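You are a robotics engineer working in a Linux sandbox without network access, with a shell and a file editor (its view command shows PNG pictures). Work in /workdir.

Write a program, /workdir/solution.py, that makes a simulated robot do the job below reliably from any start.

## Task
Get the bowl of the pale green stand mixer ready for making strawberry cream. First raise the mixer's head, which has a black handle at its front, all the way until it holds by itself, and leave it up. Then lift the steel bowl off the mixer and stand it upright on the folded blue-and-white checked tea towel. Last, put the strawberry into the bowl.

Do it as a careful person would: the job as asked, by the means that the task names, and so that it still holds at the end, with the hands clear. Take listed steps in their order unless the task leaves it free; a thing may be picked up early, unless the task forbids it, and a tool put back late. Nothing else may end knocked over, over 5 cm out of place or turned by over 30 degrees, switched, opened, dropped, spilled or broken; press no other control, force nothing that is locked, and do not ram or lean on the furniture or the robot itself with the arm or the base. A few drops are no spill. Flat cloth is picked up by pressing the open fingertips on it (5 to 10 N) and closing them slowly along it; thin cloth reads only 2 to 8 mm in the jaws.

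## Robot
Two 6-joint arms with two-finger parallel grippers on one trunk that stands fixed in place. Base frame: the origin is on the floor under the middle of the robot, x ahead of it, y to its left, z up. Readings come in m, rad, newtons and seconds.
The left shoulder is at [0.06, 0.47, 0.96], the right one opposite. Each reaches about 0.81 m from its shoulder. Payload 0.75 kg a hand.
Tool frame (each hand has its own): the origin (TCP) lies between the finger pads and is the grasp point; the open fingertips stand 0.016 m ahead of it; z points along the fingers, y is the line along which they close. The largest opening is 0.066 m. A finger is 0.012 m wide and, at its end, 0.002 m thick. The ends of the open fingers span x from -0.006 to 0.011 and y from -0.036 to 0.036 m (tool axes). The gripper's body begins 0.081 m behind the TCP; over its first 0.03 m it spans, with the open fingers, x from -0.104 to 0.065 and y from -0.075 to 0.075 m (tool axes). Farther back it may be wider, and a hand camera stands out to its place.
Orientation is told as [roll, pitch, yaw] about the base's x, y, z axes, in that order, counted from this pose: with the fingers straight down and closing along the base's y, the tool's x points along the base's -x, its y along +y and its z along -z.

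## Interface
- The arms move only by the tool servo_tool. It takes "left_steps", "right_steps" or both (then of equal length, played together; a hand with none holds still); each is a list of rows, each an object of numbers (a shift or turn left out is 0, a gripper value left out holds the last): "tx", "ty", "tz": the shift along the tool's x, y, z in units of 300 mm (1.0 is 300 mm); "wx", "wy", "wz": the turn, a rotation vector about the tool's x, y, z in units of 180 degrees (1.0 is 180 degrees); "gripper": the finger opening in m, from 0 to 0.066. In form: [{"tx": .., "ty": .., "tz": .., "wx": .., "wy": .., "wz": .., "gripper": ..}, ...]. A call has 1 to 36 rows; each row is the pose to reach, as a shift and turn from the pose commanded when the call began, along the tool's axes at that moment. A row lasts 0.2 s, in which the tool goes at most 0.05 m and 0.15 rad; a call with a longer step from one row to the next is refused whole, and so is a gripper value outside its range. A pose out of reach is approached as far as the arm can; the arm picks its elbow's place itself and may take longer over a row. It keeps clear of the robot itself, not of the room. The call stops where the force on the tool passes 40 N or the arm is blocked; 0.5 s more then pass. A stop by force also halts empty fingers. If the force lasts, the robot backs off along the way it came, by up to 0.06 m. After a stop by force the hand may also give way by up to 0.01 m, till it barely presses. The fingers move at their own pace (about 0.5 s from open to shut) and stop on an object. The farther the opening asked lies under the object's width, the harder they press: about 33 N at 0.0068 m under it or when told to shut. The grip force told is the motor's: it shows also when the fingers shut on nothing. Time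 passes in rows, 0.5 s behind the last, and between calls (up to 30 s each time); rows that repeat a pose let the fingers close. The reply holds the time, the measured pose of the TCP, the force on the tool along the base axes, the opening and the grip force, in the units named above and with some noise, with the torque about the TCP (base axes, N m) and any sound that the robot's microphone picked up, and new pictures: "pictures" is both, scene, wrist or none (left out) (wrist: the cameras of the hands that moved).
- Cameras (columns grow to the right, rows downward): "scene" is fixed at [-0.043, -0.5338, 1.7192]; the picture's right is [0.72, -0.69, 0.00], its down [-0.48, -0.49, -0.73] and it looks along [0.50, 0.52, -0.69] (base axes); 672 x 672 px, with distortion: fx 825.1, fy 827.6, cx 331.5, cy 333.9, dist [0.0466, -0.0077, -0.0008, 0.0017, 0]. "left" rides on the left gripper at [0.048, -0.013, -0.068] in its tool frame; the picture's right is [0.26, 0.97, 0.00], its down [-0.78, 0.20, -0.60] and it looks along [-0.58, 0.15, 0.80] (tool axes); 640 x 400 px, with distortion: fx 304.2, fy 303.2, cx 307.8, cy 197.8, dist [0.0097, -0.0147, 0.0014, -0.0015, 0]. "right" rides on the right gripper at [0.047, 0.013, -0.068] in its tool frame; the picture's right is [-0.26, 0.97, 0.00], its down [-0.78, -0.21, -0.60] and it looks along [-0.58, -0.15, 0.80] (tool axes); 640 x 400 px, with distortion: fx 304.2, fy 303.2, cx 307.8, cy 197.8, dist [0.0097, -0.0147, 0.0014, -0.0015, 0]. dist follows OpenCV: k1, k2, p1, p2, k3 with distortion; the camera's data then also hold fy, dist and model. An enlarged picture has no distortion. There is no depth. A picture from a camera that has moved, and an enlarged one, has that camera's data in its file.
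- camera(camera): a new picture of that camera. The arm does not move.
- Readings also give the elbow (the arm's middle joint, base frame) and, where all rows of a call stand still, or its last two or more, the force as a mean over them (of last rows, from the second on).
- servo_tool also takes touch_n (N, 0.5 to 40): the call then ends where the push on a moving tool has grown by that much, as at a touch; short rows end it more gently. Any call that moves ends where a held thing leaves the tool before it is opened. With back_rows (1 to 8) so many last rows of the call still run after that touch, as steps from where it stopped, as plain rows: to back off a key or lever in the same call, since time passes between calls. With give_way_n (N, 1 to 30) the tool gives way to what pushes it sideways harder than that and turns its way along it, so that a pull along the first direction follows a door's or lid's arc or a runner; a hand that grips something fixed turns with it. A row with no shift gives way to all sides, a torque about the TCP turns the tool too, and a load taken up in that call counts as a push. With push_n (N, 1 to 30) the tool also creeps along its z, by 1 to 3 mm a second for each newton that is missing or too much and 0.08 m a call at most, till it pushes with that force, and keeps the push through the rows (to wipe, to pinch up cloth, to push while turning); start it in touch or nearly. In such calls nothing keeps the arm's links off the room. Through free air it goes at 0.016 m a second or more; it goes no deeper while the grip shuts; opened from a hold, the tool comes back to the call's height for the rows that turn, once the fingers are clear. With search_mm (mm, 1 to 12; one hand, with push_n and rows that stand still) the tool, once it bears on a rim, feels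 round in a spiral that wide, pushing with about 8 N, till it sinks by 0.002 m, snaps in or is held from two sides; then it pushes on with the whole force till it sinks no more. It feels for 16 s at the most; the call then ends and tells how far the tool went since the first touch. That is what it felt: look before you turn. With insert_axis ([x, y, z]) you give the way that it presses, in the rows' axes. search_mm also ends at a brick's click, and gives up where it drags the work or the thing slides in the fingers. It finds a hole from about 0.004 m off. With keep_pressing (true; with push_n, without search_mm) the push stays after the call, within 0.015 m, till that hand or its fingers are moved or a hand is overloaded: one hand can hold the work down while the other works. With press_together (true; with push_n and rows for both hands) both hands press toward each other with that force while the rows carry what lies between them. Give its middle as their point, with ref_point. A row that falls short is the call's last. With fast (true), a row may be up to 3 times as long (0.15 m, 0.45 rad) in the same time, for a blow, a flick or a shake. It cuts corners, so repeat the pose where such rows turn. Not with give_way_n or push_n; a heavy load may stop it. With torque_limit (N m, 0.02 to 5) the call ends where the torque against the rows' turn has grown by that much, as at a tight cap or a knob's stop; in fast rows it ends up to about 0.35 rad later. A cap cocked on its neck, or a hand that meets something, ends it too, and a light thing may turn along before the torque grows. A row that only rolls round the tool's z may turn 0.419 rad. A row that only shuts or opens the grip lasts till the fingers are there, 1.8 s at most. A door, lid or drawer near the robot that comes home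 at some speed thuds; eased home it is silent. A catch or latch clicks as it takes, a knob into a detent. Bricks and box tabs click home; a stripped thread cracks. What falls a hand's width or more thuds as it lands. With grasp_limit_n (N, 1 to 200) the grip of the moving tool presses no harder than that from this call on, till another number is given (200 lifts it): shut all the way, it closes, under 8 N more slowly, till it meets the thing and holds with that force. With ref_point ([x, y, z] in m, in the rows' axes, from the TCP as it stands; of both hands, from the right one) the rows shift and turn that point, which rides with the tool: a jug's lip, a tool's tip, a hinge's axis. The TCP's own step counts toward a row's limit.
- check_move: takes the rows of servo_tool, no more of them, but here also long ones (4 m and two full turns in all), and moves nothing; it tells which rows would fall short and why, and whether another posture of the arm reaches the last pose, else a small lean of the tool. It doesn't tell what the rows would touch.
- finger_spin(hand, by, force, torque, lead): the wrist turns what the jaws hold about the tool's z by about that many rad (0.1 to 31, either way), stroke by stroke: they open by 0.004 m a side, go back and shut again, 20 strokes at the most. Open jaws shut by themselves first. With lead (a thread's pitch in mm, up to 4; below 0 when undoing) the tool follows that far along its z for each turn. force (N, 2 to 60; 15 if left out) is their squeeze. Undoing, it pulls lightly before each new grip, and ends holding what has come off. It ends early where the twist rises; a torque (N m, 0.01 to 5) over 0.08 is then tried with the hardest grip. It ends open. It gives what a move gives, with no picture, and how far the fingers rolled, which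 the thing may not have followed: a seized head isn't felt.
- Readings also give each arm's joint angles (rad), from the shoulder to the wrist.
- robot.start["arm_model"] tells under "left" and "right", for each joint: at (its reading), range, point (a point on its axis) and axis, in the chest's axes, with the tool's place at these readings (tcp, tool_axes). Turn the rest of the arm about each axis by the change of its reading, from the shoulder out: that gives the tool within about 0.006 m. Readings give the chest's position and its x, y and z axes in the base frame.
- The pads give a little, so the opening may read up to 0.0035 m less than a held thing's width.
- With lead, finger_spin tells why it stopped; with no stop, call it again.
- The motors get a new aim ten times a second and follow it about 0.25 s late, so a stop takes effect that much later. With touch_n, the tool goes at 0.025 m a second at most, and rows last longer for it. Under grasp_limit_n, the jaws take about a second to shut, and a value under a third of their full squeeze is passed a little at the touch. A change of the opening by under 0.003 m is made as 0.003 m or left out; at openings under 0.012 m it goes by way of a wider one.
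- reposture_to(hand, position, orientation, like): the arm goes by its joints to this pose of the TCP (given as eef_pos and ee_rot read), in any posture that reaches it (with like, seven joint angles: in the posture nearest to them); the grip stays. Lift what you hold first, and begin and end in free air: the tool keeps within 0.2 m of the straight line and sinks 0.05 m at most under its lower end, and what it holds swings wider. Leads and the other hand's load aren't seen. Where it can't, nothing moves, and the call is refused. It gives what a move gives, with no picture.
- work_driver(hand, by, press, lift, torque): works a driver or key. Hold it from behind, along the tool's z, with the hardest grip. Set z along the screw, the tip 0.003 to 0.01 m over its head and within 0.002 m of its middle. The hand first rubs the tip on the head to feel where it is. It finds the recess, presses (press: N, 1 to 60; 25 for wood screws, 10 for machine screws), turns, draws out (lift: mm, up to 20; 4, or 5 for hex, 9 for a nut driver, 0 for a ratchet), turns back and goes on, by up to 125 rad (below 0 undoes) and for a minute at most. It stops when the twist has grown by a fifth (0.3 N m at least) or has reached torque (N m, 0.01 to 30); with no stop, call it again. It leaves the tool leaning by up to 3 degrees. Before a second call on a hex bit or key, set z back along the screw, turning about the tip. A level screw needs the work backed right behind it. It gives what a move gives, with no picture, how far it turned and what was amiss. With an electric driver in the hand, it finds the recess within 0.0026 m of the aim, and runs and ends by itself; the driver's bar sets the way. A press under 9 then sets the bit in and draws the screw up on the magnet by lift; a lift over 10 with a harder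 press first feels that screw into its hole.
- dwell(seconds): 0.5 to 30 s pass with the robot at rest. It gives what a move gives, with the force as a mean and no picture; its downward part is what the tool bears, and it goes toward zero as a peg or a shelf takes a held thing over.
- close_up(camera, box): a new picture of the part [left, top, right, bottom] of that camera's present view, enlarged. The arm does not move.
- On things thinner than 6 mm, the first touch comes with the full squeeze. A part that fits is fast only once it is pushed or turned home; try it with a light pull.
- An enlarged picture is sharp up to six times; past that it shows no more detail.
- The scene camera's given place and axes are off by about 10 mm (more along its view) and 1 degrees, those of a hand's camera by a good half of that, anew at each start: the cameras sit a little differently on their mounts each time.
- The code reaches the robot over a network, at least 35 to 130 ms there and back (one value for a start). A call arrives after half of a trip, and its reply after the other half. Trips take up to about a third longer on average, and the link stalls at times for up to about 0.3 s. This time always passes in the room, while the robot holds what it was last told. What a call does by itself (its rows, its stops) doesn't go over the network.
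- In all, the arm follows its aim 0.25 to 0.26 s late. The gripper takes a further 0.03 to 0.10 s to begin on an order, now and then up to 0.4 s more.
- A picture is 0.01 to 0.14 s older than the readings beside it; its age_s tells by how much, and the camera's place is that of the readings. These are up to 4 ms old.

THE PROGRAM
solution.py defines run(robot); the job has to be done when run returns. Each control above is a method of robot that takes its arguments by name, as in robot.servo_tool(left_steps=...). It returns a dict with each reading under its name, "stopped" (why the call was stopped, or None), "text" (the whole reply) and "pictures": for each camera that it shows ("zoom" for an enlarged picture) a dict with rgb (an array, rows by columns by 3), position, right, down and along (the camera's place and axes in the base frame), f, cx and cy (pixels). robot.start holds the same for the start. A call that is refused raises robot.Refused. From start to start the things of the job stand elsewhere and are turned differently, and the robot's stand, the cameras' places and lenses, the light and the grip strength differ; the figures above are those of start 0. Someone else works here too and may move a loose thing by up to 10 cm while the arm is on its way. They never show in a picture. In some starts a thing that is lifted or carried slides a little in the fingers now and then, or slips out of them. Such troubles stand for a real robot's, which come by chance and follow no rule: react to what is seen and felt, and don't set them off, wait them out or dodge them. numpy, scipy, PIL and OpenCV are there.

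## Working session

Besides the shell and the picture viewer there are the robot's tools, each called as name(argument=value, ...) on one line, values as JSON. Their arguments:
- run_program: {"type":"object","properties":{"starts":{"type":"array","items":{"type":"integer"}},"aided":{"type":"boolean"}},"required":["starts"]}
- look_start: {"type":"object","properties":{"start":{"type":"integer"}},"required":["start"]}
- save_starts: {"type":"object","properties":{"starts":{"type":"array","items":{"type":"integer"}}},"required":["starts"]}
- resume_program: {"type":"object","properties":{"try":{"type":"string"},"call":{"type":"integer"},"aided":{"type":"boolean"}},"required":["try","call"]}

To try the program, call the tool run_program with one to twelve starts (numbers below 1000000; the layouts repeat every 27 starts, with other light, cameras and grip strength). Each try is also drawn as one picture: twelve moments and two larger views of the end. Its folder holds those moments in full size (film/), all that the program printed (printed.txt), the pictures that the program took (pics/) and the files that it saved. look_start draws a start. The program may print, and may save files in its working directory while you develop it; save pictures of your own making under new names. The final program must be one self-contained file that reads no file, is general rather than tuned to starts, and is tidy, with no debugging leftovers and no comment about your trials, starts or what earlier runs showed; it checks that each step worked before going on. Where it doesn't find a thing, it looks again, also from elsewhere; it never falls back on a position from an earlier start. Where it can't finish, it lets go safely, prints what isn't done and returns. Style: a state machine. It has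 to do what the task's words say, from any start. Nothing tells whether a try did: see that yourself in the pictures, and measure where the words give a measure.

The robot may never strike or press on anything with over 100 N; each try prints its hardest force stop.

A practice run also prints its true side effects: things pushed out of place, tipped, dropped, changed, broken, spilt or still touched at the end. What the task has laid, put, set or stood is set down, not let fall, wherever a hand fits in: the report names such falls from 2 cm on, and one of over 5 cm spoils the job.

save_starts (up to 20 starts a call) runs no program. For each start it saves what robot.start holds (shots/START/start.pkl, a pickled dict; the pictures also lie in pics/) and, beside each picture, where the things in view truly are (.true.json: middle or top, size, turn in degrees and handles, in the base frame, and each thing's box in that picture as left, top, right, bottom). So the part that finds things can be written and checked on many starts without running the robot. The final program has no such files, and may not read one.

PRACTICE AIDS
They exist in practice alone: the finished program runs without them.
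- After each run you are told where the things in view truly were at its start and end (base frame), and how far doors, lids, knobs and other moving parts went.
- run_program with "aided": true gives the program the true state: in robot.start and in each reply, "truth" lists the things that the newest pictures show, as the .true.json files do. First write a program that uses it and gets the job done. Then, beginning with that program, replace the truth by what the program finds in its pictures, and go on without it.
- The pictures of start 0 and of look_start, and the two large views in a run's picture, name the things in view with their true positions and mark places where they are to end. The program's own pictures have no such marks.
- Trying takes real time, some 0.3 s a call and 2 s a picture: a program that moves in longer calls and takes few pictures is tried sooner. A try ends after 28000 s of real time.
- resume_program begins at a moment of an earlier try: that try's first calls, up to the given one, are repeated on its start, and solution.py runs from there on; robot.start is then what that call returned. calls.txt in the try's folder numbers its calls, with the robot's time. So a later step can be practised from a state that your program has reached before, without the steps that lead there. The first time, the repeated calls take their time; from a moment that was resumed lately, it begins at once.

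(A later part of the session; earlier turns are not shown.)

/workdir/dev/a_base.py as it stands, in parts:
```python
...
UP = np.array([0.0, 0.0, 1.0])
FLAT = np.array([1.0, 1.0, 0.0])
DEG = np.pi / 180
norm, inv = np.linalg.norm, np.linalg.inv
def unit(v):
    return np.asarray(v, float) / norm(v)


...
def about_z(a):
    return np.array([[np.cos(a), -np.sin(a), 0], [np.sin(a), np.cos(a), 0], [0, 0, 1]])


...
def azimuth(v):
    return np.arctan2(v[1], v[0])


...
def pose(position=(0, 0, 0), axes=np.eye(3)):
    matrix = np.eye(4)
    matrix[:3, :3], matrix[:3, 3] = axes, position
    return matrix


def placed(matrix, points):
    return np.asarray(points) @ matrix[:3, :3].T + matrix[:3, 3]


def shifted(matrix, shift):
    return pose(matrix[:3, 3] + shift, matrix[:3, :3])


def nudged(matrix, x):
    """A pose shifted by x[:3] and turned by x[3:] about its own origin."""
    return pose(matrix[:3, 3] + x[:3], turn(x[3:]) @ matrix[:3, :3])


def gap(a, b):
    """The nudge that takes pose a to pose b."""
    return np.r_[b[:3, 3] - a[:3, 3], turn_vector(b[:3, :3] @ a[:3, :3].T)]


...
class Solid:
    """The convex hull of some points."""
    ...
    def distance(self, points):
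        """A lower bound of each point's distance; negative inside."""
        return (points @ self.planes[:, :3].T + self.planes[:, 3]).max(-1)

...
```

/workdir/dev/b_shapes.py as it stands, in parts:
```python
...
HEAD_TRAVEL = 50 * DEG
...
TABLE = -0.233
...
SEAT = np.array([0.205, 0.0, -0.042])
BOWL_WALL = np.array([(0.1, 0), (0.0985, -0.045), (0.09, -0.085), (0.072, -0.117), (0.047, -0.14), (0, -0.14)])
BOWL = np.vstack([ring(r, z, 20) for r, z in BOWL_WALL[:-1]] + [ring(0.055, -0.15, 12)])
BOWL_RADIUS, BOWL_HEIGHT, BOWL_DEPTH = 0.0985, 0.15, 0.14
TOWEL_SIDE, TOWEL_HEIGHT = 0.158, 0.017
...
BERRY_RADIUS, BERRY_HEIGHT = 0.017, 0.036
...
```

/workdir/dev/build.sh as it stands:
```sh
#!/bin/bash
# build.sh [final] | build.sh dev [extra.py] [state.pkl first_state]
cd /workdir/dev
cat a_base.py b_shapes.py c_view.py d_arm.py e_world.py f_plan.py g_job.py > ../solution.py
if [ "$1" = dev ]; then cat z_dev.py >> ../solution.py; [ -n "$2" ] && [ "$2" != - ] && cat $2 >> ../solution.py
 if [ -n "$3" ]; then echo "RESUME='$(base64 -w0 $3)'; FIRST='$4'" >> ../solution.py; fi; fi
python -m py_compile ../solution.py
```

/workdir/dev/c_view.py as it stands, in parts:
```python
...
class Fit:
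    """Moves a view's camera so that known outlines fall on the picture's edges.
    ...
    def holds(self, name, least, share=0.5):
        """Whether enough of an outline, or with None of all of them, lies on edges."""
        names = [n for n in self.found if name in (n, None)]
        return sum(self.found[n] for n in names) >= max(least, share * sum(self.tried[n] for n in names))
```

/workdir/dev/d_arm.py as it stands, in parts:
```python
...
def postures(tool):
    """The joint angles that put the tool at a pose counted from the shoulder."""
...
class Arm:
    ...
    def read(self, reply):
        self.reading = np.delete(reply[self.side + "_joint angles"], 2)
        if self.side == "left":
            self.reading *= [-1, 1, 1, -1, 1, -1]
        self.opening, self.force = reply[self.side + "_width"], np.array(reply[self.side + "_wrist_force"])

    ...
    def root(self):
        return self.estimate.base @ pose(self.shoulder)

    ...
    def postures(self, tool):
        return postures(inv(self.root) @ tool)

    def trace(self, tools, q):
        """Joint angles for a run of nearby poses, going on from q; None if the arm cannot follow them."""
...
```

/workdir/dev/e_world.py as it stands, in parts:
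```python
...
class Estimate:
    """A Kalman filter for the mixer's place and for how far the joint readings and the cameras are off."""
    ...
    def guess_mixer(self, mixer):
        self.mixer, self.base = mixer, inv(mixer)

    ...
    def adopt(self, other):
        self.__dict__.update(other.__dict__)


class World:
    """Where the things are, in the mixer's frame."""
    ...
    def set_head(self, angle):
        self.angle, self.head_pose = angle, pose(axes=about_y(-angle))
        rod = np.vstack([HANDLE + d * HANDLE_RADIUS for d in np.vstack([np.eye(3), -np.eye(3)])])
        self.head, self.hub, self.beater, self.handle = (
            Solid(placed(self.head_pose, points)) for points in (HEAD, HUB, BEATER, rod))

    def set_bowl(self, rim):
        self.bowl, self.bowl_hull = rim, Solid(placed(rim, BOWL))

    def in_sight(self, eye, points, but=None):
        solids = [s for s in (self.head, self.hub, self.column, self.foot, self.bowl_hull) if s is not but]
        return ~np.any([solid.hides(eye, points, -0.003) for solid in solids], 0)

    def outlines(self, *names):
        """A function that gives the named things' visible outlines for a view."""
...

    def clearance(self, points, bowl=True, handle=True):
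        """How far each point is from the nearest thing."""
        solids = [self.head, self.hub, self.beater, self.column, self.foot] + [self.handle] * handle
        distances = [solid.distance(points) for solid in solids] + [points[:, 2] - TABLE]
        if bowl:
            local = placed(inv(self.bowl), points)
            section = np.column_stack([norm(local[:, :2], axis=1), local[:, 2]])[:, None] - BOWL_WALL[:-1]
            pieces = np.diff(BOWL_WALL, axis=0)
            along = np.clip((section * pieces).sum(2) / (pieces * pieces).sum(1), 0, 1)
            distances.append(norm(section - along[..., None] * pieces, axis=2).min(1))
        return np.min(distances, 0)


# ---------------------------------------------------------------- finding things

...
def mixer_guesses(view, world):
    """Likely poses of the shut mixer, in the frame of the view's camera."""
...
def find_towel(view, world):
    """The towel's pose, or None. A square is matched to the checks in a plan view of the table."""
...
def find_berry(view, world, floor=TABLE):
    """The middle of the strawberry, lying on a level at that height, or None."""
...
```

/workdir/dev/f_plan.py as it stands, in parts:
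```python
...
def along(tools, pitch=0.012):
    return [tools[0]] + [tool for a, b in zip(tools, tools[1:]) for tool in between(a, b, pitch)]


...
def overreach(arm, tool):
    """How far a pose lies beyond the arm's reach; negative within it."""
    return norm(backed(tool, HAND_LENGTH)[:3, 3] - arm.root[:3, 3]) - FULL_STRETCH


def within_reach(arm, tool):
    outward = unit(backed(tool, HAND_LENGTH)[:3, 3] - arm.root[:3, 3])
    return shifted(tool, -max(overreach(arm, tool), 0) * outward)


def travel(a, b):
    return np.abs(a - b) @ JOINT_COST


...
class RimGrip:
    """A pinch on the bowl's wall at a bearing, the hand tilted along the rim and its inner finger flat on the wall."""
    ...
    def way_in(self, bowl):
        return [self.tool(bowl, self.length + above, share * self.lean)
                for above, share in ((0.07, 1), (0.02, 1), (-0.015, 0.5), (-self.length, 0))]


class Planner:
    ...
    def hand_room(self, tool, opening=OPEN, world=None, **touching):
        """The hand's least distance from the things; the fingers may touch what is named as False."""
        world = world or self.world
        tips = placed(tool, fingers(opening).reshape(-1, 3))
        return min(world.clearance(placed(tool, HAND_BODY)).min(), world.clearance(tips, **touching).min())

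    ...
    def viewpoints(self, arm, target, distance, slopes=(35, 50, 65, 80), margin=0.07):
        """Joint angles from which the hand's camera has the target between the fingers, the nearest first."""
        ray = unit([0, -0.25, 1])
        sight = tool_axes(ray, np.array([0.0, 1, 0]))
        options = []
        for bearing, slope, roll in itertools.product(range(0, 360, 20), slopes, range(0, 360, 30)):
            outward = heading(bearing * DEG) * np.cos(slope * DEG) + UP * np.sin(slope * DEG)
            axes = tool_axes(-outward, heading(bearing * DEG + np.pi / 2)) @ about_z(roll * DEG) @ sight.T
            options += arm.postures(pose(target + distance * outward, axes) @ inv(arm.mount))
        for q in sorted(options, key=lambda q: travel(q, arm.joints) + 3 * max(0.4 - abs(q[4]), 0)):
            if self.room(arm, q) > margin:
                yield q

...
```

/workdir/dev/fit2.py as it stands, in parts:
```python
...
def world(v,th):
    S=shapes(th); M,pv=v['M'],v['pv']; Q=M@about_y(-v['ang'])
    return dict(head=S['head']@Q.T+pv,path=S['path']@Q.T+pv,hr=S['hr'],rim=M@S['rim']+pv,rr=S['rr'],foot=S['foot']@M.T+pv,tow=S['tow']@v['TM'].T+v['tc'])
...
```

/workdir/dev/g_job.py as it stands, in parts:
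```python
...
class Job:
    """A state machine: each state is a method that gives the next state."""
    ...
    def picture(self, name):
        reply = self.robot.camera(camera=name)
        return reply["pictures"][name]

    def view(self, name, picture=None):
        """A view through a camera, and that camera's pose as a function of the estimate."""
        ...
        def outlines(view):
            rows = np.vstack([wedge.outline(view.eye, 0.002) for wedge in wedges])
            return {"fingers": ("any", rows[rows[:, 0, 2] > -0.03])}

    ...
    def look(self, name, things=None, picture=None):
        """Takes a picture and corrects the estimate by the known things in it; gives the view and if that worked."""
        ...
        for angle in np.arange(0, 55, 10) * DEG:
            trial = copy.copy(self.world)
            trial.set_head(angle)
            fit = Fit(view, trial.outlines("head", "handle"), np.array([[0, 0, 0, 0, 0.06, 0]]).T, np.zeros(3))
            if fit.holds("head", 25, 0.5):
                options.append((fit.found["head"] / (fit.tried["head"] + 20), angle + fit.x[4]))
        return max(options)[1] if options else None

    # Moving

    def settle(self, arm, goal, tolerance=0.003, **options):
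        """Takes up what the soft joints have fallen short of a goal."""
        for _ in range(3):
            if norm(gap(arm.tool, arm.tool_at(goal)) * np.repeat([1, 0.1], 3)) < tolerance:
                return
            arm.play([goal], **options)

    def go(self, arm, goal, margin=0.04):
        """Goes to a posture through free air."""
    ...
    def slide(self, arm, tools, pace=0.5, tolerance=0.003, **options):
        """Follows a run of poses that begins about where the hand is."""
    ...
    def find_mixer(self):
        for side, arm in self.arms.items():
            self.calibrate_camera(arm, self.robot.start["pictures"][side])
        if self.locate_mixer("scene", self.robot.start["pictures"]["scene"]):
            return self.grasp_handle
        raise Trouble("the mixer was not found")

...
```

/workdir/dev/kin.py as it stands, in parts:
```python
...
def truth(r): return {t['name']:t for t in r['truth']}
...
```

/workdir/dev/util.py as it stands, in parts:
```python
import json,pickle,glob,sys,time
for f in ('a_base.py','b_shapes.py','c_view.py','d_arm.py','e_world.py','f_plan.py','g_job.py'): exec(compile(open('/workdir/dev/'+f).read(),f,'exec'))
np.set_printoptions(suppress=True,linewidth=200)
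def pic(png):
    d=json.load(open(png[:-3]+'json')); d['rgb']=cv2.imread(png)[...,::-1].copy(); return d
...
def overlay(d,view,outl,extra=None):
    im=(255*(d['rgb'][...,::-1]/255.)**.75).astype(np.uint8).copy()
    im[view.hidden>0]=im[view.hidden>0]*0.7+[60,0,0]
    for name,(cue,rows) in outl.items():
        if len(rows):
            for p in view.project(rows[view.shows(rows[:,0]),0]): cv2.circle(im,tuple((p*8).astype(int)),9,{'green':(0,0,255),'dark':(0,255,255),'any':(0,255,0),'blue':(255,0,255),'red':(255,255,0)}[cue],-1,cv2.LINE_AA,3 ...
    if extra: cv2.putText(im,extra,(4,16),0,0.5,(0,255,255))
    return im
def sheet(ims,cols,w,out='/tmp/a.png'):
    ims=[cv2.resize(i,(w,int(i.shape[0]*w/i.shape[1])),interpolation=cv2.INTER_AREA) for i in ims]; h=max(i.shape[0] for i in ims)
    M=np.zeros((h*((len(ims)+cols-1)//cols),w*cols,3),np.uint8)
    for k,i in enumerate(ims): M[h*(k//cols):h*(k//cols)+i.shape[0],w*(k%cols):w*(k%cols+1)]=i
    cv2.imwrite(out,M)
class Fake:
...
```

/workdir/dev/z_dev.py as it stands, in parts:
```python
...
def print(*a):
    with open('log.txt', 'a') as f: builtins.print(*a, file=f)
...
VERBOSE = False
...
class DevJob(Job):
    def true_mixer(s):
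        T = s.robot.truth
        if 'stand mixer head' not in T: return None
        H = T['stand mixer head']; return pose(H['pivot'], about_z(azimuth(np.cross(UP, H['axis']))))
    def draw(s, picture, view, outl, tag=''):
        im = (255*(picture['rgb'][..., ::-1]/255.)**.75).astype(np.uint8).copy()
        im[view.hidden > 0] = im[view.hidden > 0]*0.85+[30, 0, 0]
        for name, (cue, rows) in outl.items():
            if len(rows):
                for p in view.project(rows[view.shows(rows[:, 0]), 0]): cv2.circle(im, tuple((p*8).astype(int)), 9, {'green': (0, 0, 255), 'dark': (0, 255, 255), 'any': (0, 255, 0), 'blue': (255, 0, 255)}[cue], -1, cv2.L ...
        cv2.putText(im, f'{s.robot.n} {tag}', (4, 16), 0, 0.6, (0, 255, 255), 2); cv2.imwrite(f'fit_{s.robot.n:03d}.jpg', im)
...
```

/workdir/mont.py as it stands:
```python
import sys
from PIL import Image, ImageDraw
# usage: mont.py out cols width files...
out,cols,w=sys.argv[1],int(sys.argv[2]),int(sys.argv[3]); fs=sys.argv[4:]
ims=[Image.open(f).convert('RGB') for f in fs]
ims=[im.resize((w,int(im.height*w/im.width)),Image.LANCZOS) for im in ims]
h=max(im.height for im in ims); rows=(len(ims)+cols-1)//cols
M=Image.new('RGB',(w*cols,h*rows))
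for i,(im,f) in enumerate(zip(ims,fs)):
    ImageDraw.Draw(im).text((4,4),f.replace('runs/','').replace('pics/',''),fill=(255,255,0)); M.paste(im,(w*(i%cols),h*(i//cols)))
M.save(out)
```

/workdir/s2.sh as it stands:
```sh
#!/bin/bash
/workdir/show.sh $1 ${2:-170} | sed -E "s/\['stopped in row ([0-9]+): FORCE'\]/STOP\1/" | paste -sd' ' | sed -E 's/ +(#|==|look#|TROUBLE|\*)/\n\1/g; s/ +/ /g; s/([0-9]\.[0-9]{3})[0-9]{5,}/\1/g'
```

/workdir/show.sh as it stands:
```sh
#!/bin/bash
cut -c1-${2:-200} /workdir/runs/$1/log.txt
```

View /tmp/a.png

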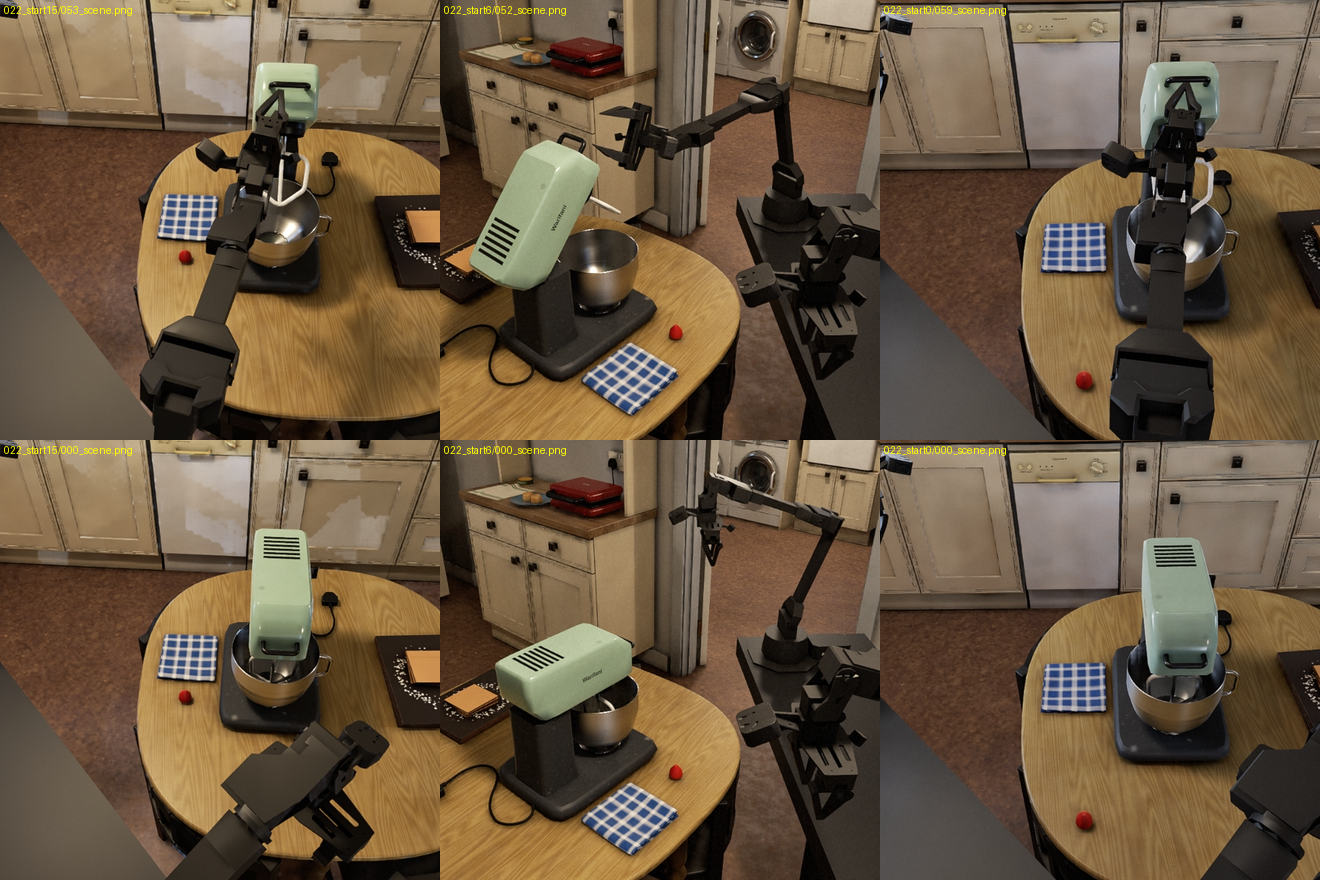

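```bash
cd /workdir/dev; cat >> util.py <<'E'
def load(run, state):
    D = pickle.load(open(sorted(glob.glob(f'/workdir/runs/{run}/state_*{state}.pkl'))[-1], 'rb')); s = object.__new__(Job); s.estimate = Estimate(); s.estimate.__dict__.update(D['est']); s.world = World(); s.__dict__.update(D['job'])
    s.world.set_head(D['world'][0]); s.world.set_bowl(D['world'][1]); s.world.towel, s.world.berry = D['world'][2:]; s.arms = {}; s.truth = D['truth']
    for k, v in D['arms'].items(): a = s.arms[k] = object.__new__(Arm); a.__dict__.update(v); a.estimate = s.estimate
    if 'hold' in D: s.hold = object.__new__(globals()[D['hold'][0]]); s.hold.__dict__.update(D['hold'][2]); s.hold.arm = s.arms[D['hold'][1]]
    s.planner = Planner(s.world, s.arms); return s
E
cat > t6.py <<'E'
from util import *
ims=[]
for run in ('022_start15','022_start6','022_start7','022_start0','018_start28','018_start14'):
    J=load(run,'check_head'); d=pic(sorted(glob.glob(f'/workdir/runs/{run}/pics/*scene.png'))[-1]); view,_=J.view('scene',d)
    J.world.set_head(J.truth['stand mixer head']['now']*DEG)
    ims.append(overlay(d,view,J.world.outlines('head','handle','rim','foot')(view),run))
    for sp in (np.diag([1e-6,1e-6,1e-6,1e-6,.06,1e-6]),np.diag([.002,.002,.002,.01,.06,.01])):
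        f=Fit(view,J.world.outlines('head','handle'),sp,np.zeros(3)); print(run,f.found,f.tried,(f.x*1e3).round(),np.degrees(f.x[4]).round(1))
sheet(ims,3,500)
E
rm -f /tmp/a.png; python t6.py
```

```text
022_start15 {'head': 35, 'handle': 29} {'head': 129, 'handle': 40} [ 0.  0. -0. -0. 13.  0.] 0.7
022_start15 {'head': 110, 'handle': 36} {'head': 129, 'handle': 40} [ 1.  2. -1. -7. 10.  2.] 0.6
022_start6 {'head': 32, 'handle': 1} {'head': 167, 'handle': 40} [ 0. -0. -0.  0. 76. -0.] 4.4
022_start6 {'head': 36, 'handle': 10} {'head': 166, 'handle': 40} [ 0. -2. -2.  3. 32. -0.] 1.8
022_start7 {'head': 64, 'handle': 37} {'head': 135, 'handle': 40} [ 0. -0. -0.  0. 16. -0.] 0.9
022_start7 {'head': 80, 'handle': 37} {'head': 135, 'handle': 40} [ 1. -1. -2.  1. 10.  1.] 0.5
022_start0 {'head': 83, 'handle': 33} {'head': 93, 'handle': 35} [ 0.  0. -0. -0. 10.  0.] 0.6
022_start0 {'head': 84, 'handle': 33} {'head': 93, 'handle': 35} [ 0.  0. -1. -1.  7.  0.] 0.4
018_start28 {'head': 28, 'handle': 16} {'head': 153, 'handle': 40} [ 0. -0. -0.  0. 27. -0.] 1.5
018_start28 {'head': 122, 'handle': 25} {'head': 166, 'handle': 40} [ 0. -3. -1.  4. 22. -3.] 1.3
018_start14 {'head': 64, 'handle': 40} {'head': 120, 'handle': 40} [-0. -0. -0.  0. -1. -0.] -0.0
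018_start14 {'head': 91, 'handle': 40} {'head': 120, 'handle': 40} [  0.  -1.  -1.   4. -11.  -1.] -0.6
```

View /tmp/a.png

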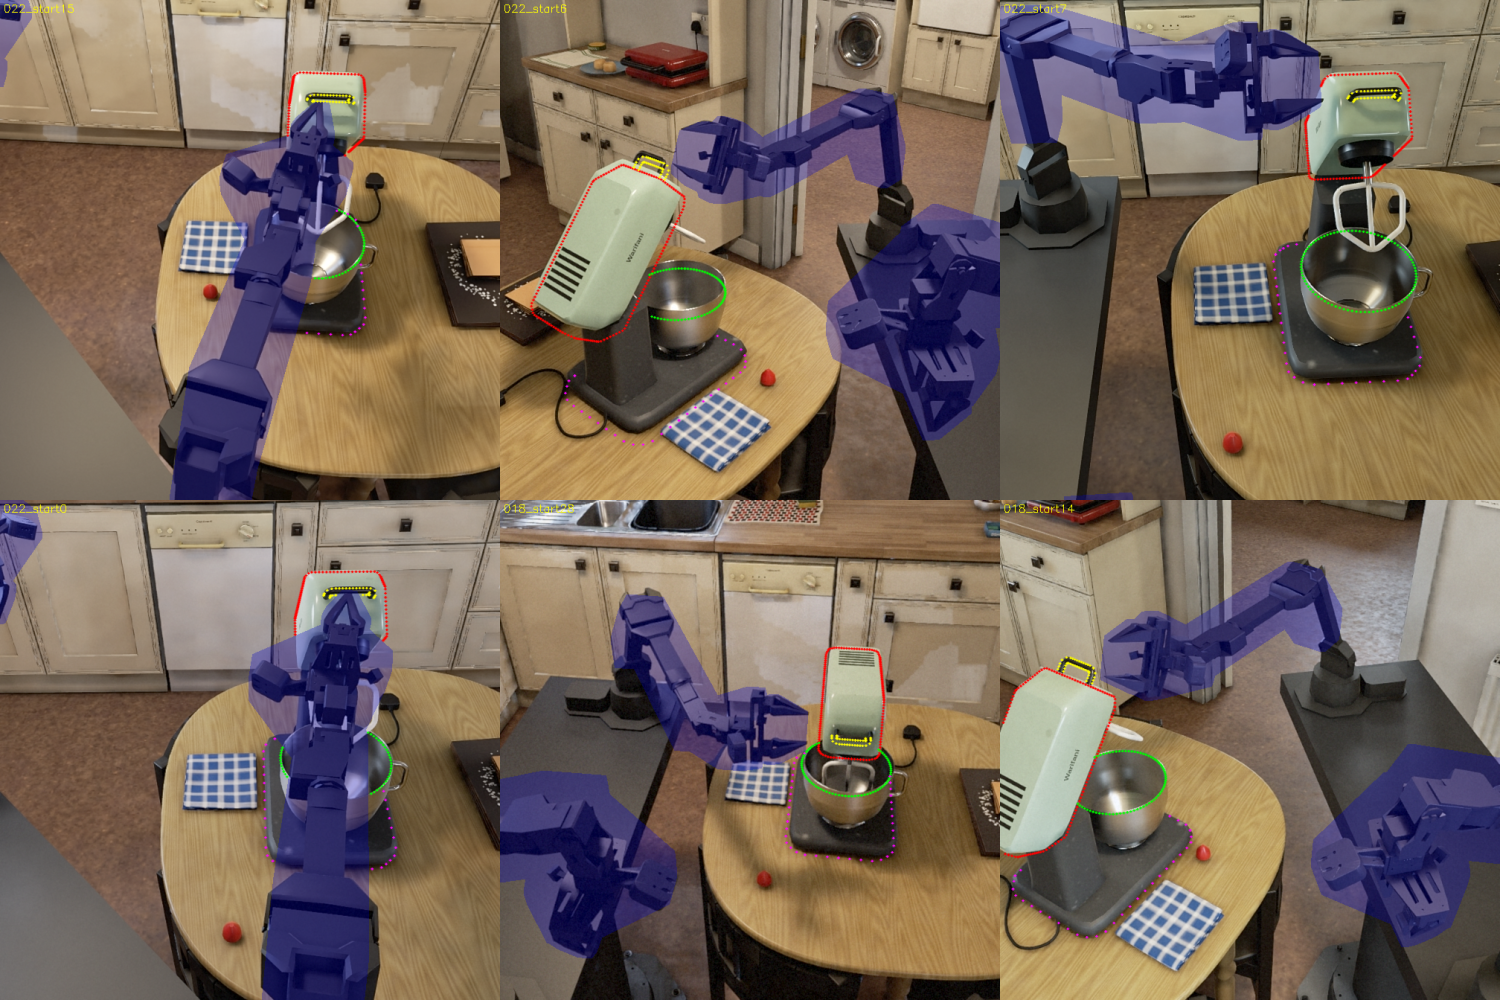

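```bash
cd /workdir; grep -h "look#" runs/022_start*/log.txt | cut -c1-200; cd dev; cat > t6.py <<'E'
from util import *
ims=[]
for run in ('022_start6',):
  for st in ('000_grasp_handle','raise_head'):
    J=load(run,st); d=pic(sorted(glob.glob(f'/workdir/runs/{run}/pics/*scene.png'))[0]); view,_=J.view('scene',d)
    ims.append(overlay(d,view,J.world.outlines('head','handle','rim','foot')(view),run)); print((J.estimate.x.reshape(6,6)*1e3).round(), inv(J.estimate.base)[:3,3])
sheet(ims+[cv2.imread(f) for f in sorted(glob.glob('/workdir/runs/022_start6/fit*'))],3,500)
E
rm -f /tmp/a.png; python t6.py
```

```text
  look#2 right True head:101/113 handle:25/40 rim:60/61 foot:11/14 shift [-0.6  9.7 10.7] [ 0.   2.6 -1.2] |z| 1.2 mixer err [ 2.  7.  1. 13.]
  look#4 right True head:99/125 handle:20/29 rim:26/29 foot:2/4 shift [ 3.3 -4.1 -1.9] [-0.2  0.1  0.9] |z| 1.6 mixer err [ 5. 11. -3. 10.]
  look#6 right True head:42/48 handle:28/36 rim:20/22 foot:1/2 shift [-0.3 -0.  -0.9] [-0.  -0.1  0. ] |z| 0.5 mixer err [ 5. 11. -3.  9.]
  look#2 right True head:87/120 handle:25/40 rim:58/61 foot:10/21 shift [ -4.4  -5.8 -12.1] [-0.6 -0.5 -0. ] |z| 0.9 mixer err [ -4.  12. -11.  13.]
  look#4 right True head:107/117 handle:20/31 rim:30/31 foot:0/4 shift [ 0.6 -2.8 -4.2] [-0.6 -0.3  0.2] |z| 1.7 mixer err [ -2.  13. -12.  12.]
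  look#6 right True head:36/49 handle:23/36 rim:20/22 foot:0/1 shift [-0.2  0.2  0. ] [-0.1  0.1  0. ] |z| 0.3 mixer err [ -2.  13. -11.  12.]
  look#2 right True head:88/107 handle:19/40 rim:52/58 foot:11/19 shift [-23.2 -15.7   0.4] [-2.5 -2.6  1.5] |z| 2.6 mixer err [-17.  25.  -5.  31.]
  look#4 right True head:129/143 handle:25/40 rim:21/28 foot:0/11 shift [-3.2 -6.1  3.7] [-0.8  0.8 -0. ] |z| 1.8 mixer err [-13.  25.  -6.  31.]
  look#6 right True head:122/134 handle:26/40 rim:22/23 foot:0/7 shift [-0.8 -0.2  1.2] [-0.4  0.1 -0.2] |z| 1.1 mixer err [-14.  24.  -6.  31.]
  look#2 left True head:60/77 handle:19/39 rim:45/46 foot:2/6 shift [ 9.7 17.   3.8] [ 1.6 -0.3 -1. ] |z| 1.5 mixer err [ 13.  -7.   3. -17.]
  look#4 left False head:6/10 handle:17/39 rim:8/8 foot:0/0 shift [0. 0. 0.] [0. 0. 0.] |z| 1.5 mixer err [ 13.  -7.   3. -17.]
  look#6 left True head:5/14 handle:20/37 rim:7/7 foot:0/0 shift [ 8.3 -2.4  8.1] [ 1.7 -1.1 -1.3] |z| 1.5 mixer err [  9.  -6.   4. -13.]
[[   0.    0.    0.    0.    0.    0.]
 [   0.    0.    0.    0.    0.    0.]
 [   4.   -1.    8.    1.    1.   -3.]
 [  -4.   -1.  -13.    2.   -0.    3.]
 [   4.   -0.    2.    8.    8.  -13.]
 [  18.    4.    3.    0.    0. -228.]] [0.75581371 0.03882229 0.98575189]
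[[   0.    0.    0.    0.    0.    0.]
 [  39.   22.  -14.  -15.   31.   74.]
 [   4.   -1.    8.    1.    1.   -3.]
 [  -4.   -1.  -13.   -0.    1.    4.]
 [   5.    0.   19.    8.   13.  -12.]
 [   7.  -15.   -7.    0.    0. -230.]] [0.74568763 0.02042404 0.9758945 ]
```

View /tmp/a.png

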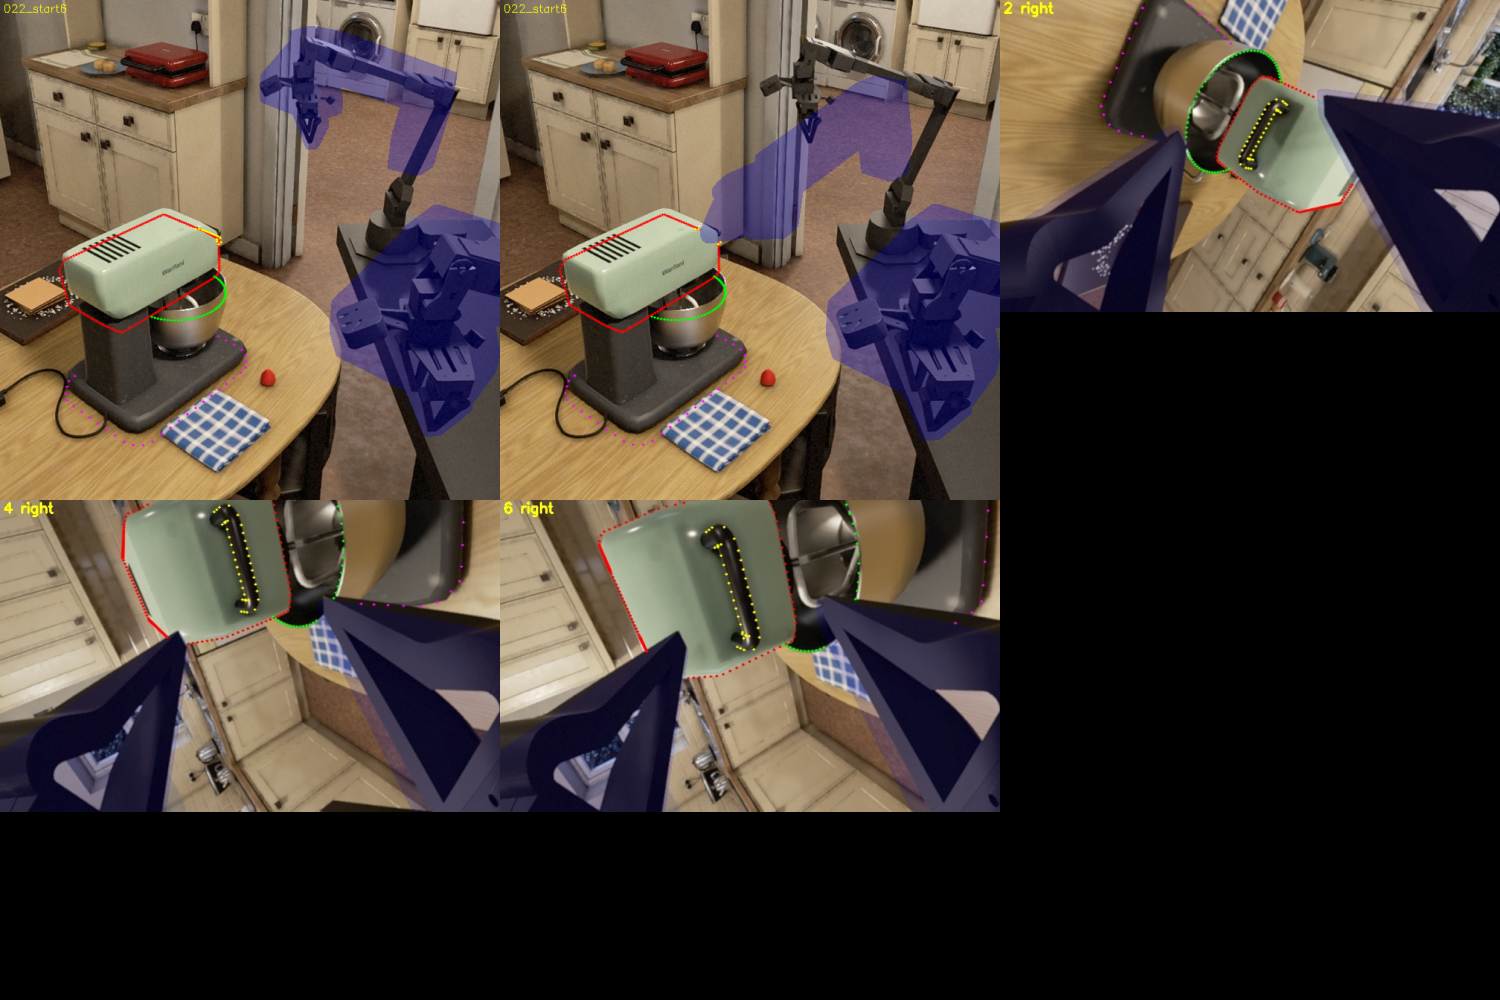

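```bash
cd /workdir/dev; python - <<'E'
s=open('b_shapes.py').read()
s=s.replace("BOWL_RADIUS, BOWL_HEIGHT","BOWL_HANDLE = np.array([(0, y, z) for y in (0.11, 0.125, 0.137) for z in (-0.015, -0.05, -0.085)])\nBOWL_RADIUS, BOWL_HEIGHT")
open('b_shapes.py','w').write(s)

s=open('e_world.py').read()
a=s.index('    def clearance('); b=s.index('# ---------------------------------------------------------------- finding things')
s=s[:a]+'''    def clearance(self, points, bowl=True, handle=True, berry=True, level=True):
        """How far each point is from the nearest thing, but for those named as False."""
        solids = [self.head, self.hub, self.beater, self.column] + [self.handle] * handle + [self.foot] * level
        distances = [solid.distance(points) for solid in solids] + [points[:, 2] - TABLE] * level
        if bowl:
            local = placed(inv(self.bowl), points)
            section = np.column_stack([norm(local[:, :2], axis=1), local[:, 2]])[:, None] - BOWL_WALL[:-1]
            pieces = np.diff(BOWL_WALL, axis=0)
            share = np.clip((section * pieces).sum(2) / (pieces * pieces).sum(1), 0, 1)
            distances.append(norm(section - share[..., None] * pieces, axis=2).min(1))
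        if bowl is not None:
            distances.append(norm(points[:, None] - placed(self.bowl, BOWL_HANDLE), axis=2).min(1) - 0.006)
        if berry and self.berry is not None:
            distances.append(norm(points - self.berry, axis=1) - BERRY_RADIUS)
        return np.min(distances, 0)


'''+s[b:]
s=s.replace('''        if bowl is not None:
            distances.append(norm(points[:, None] - placed(self.bowl, BOWL_HANDLE)''','''            distances.append(norm(points[:, None] - placed(self.bowl, BOWL_HANDLE)''')
s=s.replace('''    def set_bowl(self, rim):
        self.bowl, self.bowl_hull = rim, Solid(placed(rim, BOWL))
''','''    def set_bowl(self, rim):
        self.bowl, self.bowl_hull = rim, Solid(placed(rim, BOWL))

    def with_bowl(self, rim):
        other = copy.copy(self)
        other.set_bowl(rim)
        return other
''')
open('e_world.py','w').write(s)

s=open('f_plan.py').read()
s+='''
    def bowl_way(self, goal):
        """Poses of the bowl from where it is to a goal, low and round the mixer's column; and the room it has."""
        start = self.world.bowl
        height = max(min(start[2, 3], SEAT[2]) + 0.02, goal[2, 3] + 0.03)
        first, last = (shifted(bowl, UP * (height - bowl[2, 3])) for bowl in (start, goal))
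        step = gap(first, last)
        body = np.vstack([BOWL[:60], BOWL_HANDLE])
        options = []
        for x, y in ((0.5, 0.5), (0.2, 0.8), (0, 0.9), (0.9, 0)):
            way = along([first, nudged(first, step * [x, y, 0, 0, 0, 0.5]), last], 0.03)
            room = min(self.world.clearance(placed(bowl, body), bowl=False, berry=False, level=False).min() for bowl in way)
            options.append((min(room, 0.025), way))
        room, way = max(options, key=lambda option: option[0])
        return way, room

    def bowl_goals(self, grip, spot):
        """For each turn of the bowl, where a grip can stand it nearest to a spot, and how far short that is."""
        for yaw in np.arange(-90, 91, 15) * DEG:
            goal = pose(spot, about_z(azimuth(self.world.bowl[:3, 0]) + yaw))
            tool = grip.tool(goal)
            beyond = overreach(grip.arm, tool)
            short = max(beyond + 0.012, 0)
            yield shifted(goal, short * unit((grip.arm.root[:3, 3] - tool[:3, 3]) * FLAT)), short, beyond, yaw

    def rim_grip(self, spot, tilts):
        """The best pinch for taking the bowl to a spot: the grip, the posture to start from and the bowl's goal."""
        bowl, options = self.world.bowl, []
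        for arm, bearing, tilt, flip in itertools.product(self.arms.values(), range(0, 360, 15), tilts, (1, -1)):
            grip = RimGrip(arm, bearing * DEG, tilt * DEG, flip)
            tool = grip.tool(bowl)
            if abs(bearing - 90) > 35 and overreach(arm, tool) < -0.015 and arm.postures(tool):
                room = self.hand_room(tool, 0.036, bowl=False)
                for goal, short, beyond, yaw in self.bowl_goals(grip, spot) if room > 0.012 else ():
                    cost = short + 0.15 * max(beyond + 0.07, 0) + 0.02 * grip.tilt ** 2 + 0.003 * abs(yaw) - min(room, 0.025)
                    options.append((cost, grip, goal))
        best, entries = (np.inf, None, None, None), {}
        for cost, grip, goal in sorted(options, key=lambda option: option[0]):
            if cost - 0.04 > best[0]:
                break
            if grip not in entries:
                entries[grip] = self.rim_entry(grip)
            room, starts = entries[grip]
            if room < 0.006 or cost - min(room, 0.015) - 0.025 > best[0]:
                continue
            way, bowl_room = self.bowl_way(goal)
            tools = grip.way_in(bowl) + [grip.tool(place) for place in way + [goal]]
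            for q in starts:
                path = grip.arm.trace([within_reach(grip.arm, tool) for tool in tools], q)
                if path is not None and min(self.room(grip.arm, p, 0.01, self.world.with_bowl(shifted(bowl, UP))) for p in path[4::3]) > 0.012:
                    total = cost - min(room, 0.015) - bowl_room + 0.001 * (travel(grip.arm.joints, q) + sum(map(travel, path, path[1:])))
                    best = min(best, (total, grip, q, goal), key=lambda option: option[0])
        return best[1:]

    def rim_entry(self, grip):
        """Sets the lean with which the hand best gets to its pinch; gives the room on that way and postures to start from."""
        options = []
        for grip.lean in np.array([0, 15, 30]) * DEG:
            way = along(grip.way_in(self.world.bowl), 0.025)
            room = min(self.hand_room(tool, 0.036, bowl=False) for tool in way)
            options.append((min(room, 0.02) - 0.006 * grip.lean, room, grip.lean))
        _, room, grip.lean = max(options)
        return room, grip.arm.postures(grip.way_in(self.world.bowl)[0])
'''
open('f_plan.py','w').write(s)

s=open('g_job.py').read()
a=s.index('        options = []\n        for guess in mixer_guesses'); b=s.index('    # Moving')
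s=s[:a]+'''
        def tried(guess):
            self.estimate.guess_mixer(guess)
            return self.estimate.fit(view, camera, self.world.outlines("head", "handle", "rim", "foot"), (0.001, 0.002))

        def support(option):
            fit = option[0]
            return sum(fit.found.values()) * (fit.holds("head", 40, 0.6) and fit.holds("rim", 15, 0.65))

        best = max(map(tried, mixer_guesses(view, self.world)), key=support, default=None)
        if not best or not support(best):
            self.estimate.guess_mixer(pose())
            return False
        fit, after = tried(inv(best[1].base))
        self.estimate.adopt(after)
        self.world.towel, self.world.berry = find_towel(fit.view, self.world), find_berry(fit.view, self.world)
        return True

    def head_angle(self, view):
        """The head's angle as a view shows it, or None."""
        options = []
        for angle in np.arange(0, 55, 10) * DEG:
            trial = copy.copy(self.world)
            trial.set_head(angle)
            fit = Fit(view, trial.outlines("head", "handle"), np.diag([0.002, 0.002, 0.002, 0.01, 0.06, 0.01]), np.zeros(3))
            if fit.holds("head", 25, 0.5):
                options.append((fit.found["head"] / (fit.tried["head"] + 20), angle + fit.x[4]))
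        return max(options)[1] if options else None

'''+s[b:]
open('g_job.py','w').write(s)
E
cat > t7.py <<'E'
from util import *
for s in(0,1,2,3,6,11):
    J=Job(Fake(s)); J.find_mixer(); J.world.set_head(HEAD_TRAVEL)
    spot=J.world.towel[:3,3]+UP*(TOWEL_HEIGHT+BOWL_HEIGHT)
    for T in (15,30,45,60):
        t=time.time(); g,q,goal=J.planner.rim_grip(spot,(-T,T))
        if g is None: print(s,T,None); continue
        print(s,T,g.arm.side,'bear',round(g.bearing/DEG),'tilt',round(g.tilt/DEG),'flip',g.flip,'lean',round(g.lean/DEG),'short',round(norm(goal[:3,3]-spot),3),'yaw',round(azimuth(goal[:3,0])/DEG),q.round(2),'entry',round(J.planner.rim_entry(g)[0],3),'room',round(J.planner.bowl_way(goal)[1],3),'over',round(overreach(g.arm,g.tool(goal)),3),round(time.time()-t,1))
E
python t7.py
```

```text
0 15 None
0 30 None
0 45 right bear 0 tilt -45 flip 1 lean 0 short 0.031 yaw 60 [ 0.98  0.77  0.78 -0.8   1.57 -1.43] entry 0.016 room 0.025 over -0.012 0.5
0 60 None
1 15 left bear 270 tilt -15 flip -1 lean 30 short 0.0 yaw 0 [-0.59  0.11  1.78  0.23  0.56  0.9 ] entry 0.019 room 0.025 over -0.312 2.1
1 30 left bear 285 tilt -30 flip 1 lean 15 short 0.0 yaw 0 [-0.5   0.17  1.66 -0.19  0.66 -2.15] entry 0.025 room 0.025 over -0.338 1.4
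1 45 left bear 225 tilt 45 flip -1 lean 0 short 0.0 yaw 0 [-0.81  0.48  1.29  0.82  1.32  1.37] entry 0.016 room 0.025 over -0.337 1.5
1 60 None
2 15 right bear 255 tilt 15 flip 1 lean 30 short 0.0 yaw 75 [ 0.96  0.87  0.55 -0.72  1.7   0.25] entry 0.014 room 0.025 over -0.034 0.5
2 30 right bear 330 tilt -30 flip 1 lean 0 short 0.0 yaw 60 [ 0.83  0.65  0.86 -0.53  1.76 -1.1 ] entry 0.012 room 0.025 over -0.058 0.8
2 45 right bear 0 tilt -45 flip 1 lean 0 short 0.0 yaw 30 [ 0.87  0.32  1.55 -0.84  1.28 -1.26] entry 0.016 room 0.025 over -0.075 1.5
2 60 None
3 15 None
3 30 right bear 255 tilt 30 flip 1 lean 30 short 0.0 yaw 75 [ 1.13  0.77  0.85 -0.83  1.42  0.53] entry 0.014 room 0.025 over -0.017 0.7
3 45 right bear 0 tilt -45 flip 1 lean 0 short 0.0 yaw 45 [ 1.03  0.52  1.28 -0.81  1.44 -1.21] entry 0.016 room 0.025 over -0.041 1.2
3 60 None
6 15 None
6 30 None
6 45 right bear 0 tilt -45 flip 1 lean 0 short 0.0 yaw 45 [ 0.9   0.57  1.14 -0.81  1.42 -1.37] entry 0.016 room 0.025 over -0.016 0.7
6 60 None
11 15 None
11 30 None
11 45 right bear 0 tilt -45 flip 1 lean 0 short 0.031 yaw 45 [ 0.85  0.73  0.86 -0.8   1.47 -1.46] entry 0.016 room 0.025 over -0.012 0.6
11 60 None
```

```bash
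cd /workdir/dev; cat > x5.py <<'E'
TILTS = (-45, 45)
def tb(self, tag=''):
    b = self.robot.truth['mixer bowl']; M = self.true_mixer(); print('* bowl', tag, (placed(inv(M), b['centre'])*1e3).round(), 'tilt', b.get('tilt'), 'yaw', b.get('yaw'))
def grasp_bowl(self):
    spot = self.world.towel[:3, 3] + UP * (TOWEL_HEIGHT + BOWL_HEIGHT)
    grip, start, goal = self.planner.rim_grip(spot, TILTS)
    print('grip', grip.bearing/DEG, grip.tilt/DEG, grip.flip, grip.lean/DEG, goal[:3, 3], spot, azimuth(goal[:3, 0])/DEG)
    arm = grip.arm; self.hold = grip; self.goal = goal
    self.go(arm, start)
    self.look(arm.side)
    way = grip.way_in(self.world.bowl)
    self.slide(arm, way[:2])
    self.look(arm.side, ("rim",))
    arm.grip(0.036)
    self.slide(arm, way[1:], pace=0.4); tb(self, 'in')
    self.look(arm.side, ("rim",))
    arm.grip(0.0); tb(self, 'gripped')
    return self.lift_bowl
def lift_bowl(self):
    grip, arm = self.hold, self.hold.arm
    way, _ = self.planner.bowl_way(self.goal)
    self.slide(arm, [grip.tool(self.world.bowl), grip.tool(way[0])], pace=0.3, loaded=True); tb(self, 'lifted')
    self.world.set_bowl(way[0]); self.draw(self.picture(arm.side), self.view(arm.side, self.pic)[0], self.world.outlines('rim', 'foot')(self.view(arm.side, self.pic)[0]))
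    for k in range(3): self.robot.dwell(seconds=2); tb(self, 'dwell')
    for a in range(0, len(way) - 1, 3):
        self.slide(arm, [grip.tool(b) for b in way[a:a + 4]], pace=0.4, loaded=True); tb(self, 'carried')
    self.picture('scene')
DevJob.grasp_bowl = grasp_bowl; DevJob.lift_bowl = lift_bowl; VERBOSE = True
E
./build.sh dev x5.py ../runs/022_start15/state_039_check_head.pkl grasp_bowl
```

```text
(no output)
```

resume_program(try="022_start15", call=39, aided=true)

```text
start 15: the program ran to its end; ended at 93 s after 0 calls; force stops 9, the hardest at 40 N; side effects: none; picture: runs/023_start15/film.png
truly, at the start (base frame, m): stand mixer head middle [0.708, -0.056, 1.036], turned to -0.0 degrees (shut 0.0, open 50.0); mixer bowl middle [0.663, -0.126, 0.866], turned -45.0 degrees; folded tea towel middle [0.58, 0.127, 0.758], turned -45.0 degrees; hulled strawberry middle [0.486, 0.025, 0.768], turned -37.0 degrees
truly, at the end (base frame, m): stand mixer head middle [0.764, 0.001, 1.11], turned to 47.4 degrees (shut 0.0, open 50.0); mixer bowl middle [0.664, -0.126, 0.866], turned -45.0 degrees; folded tea towel middle [0.58, 0.127, 0.758], turned -45.0 degrees; hulled strawberry middle [0.486, 0.025, 0.768], turned -37.0 degrees; stand mixer beater middle [0.645, -0.119, 1.065], turned to 0.0 degrees (shut 0.0, open 180.0)
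truly, parts that move: stand mixer head turns from 0 (shut) to 50 (open) degrees: -0 at the start, -0 to 47.4 on the way, 47.4 at the end; stand mixer beater turns from 0 (shut) to 180 (open) degrees: 0 at the start, 0 to 0 on the way, 0 at the end; stand mixer speed dial turns from 0 (shut) to 120 (open) degrees: 0 at the start, 0 to 0 on the way, 0 at the end
```

```bash
cd /workdir; r=$(ls runs | tail -1); ./s2.sh $r | head -70; rm -f /tmp/a.png; python mont.py /tmp/a.png 3 520 runs/$r/fit* runs/$r/film/11* $(ls runs/$r/pics/*scene.png | tail -1)
```

```text
== grasp_bowl call 39 cpu 0 {'head': 47.4, 'bowl': [0.664, -0.126, 0.866, 0], 'strawberry': [0.486, 0.025, 0.768, 0]} Traceback (most recent call last): File "solution.py", line 1356, in run try: job.run(getattr(job, FIRST) if RESUME else job.find_mixer) ~~~~~~~^^^^^^^^^^^^^^^^^^^^^^^^^^^^^^^^^^^^^^^^^^^^^^^^^^^ File "solution.py", line 1274, in run state = self.perform(state) File "solution.py", line 1346, in perform try: return state() ~~~~~^^ File "solution.py", line 1365, in grasp_bowl print('grip', grip.bearing/DEG, grip.tilt/DEG, grip.flip, grip.lean/DEG, goal[:3, 3], spot, azimuth(goal[:3, 0])/DEG) ^^^^^^^^^^^^ AttributeError: 'NoneType' object has no attribute 'bearing' ls: cannot access 'runs/023_start15/pics/*scene.png': No such file or directory
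Traceback (most recent call last):
  File "/workdir/mont.py", line 5, in <module>
    ims=[Image.open(f).convert('RGB') for f in fs]
         ~~~~~~~~~~^^^
FileNotFoundError: [Errno 2] No such file or directory: 'runs/023_start15/fit*'
```

View /tmp/a.png

```text
The path /tmp/a.png does not exist. Please provide a valid path.
```

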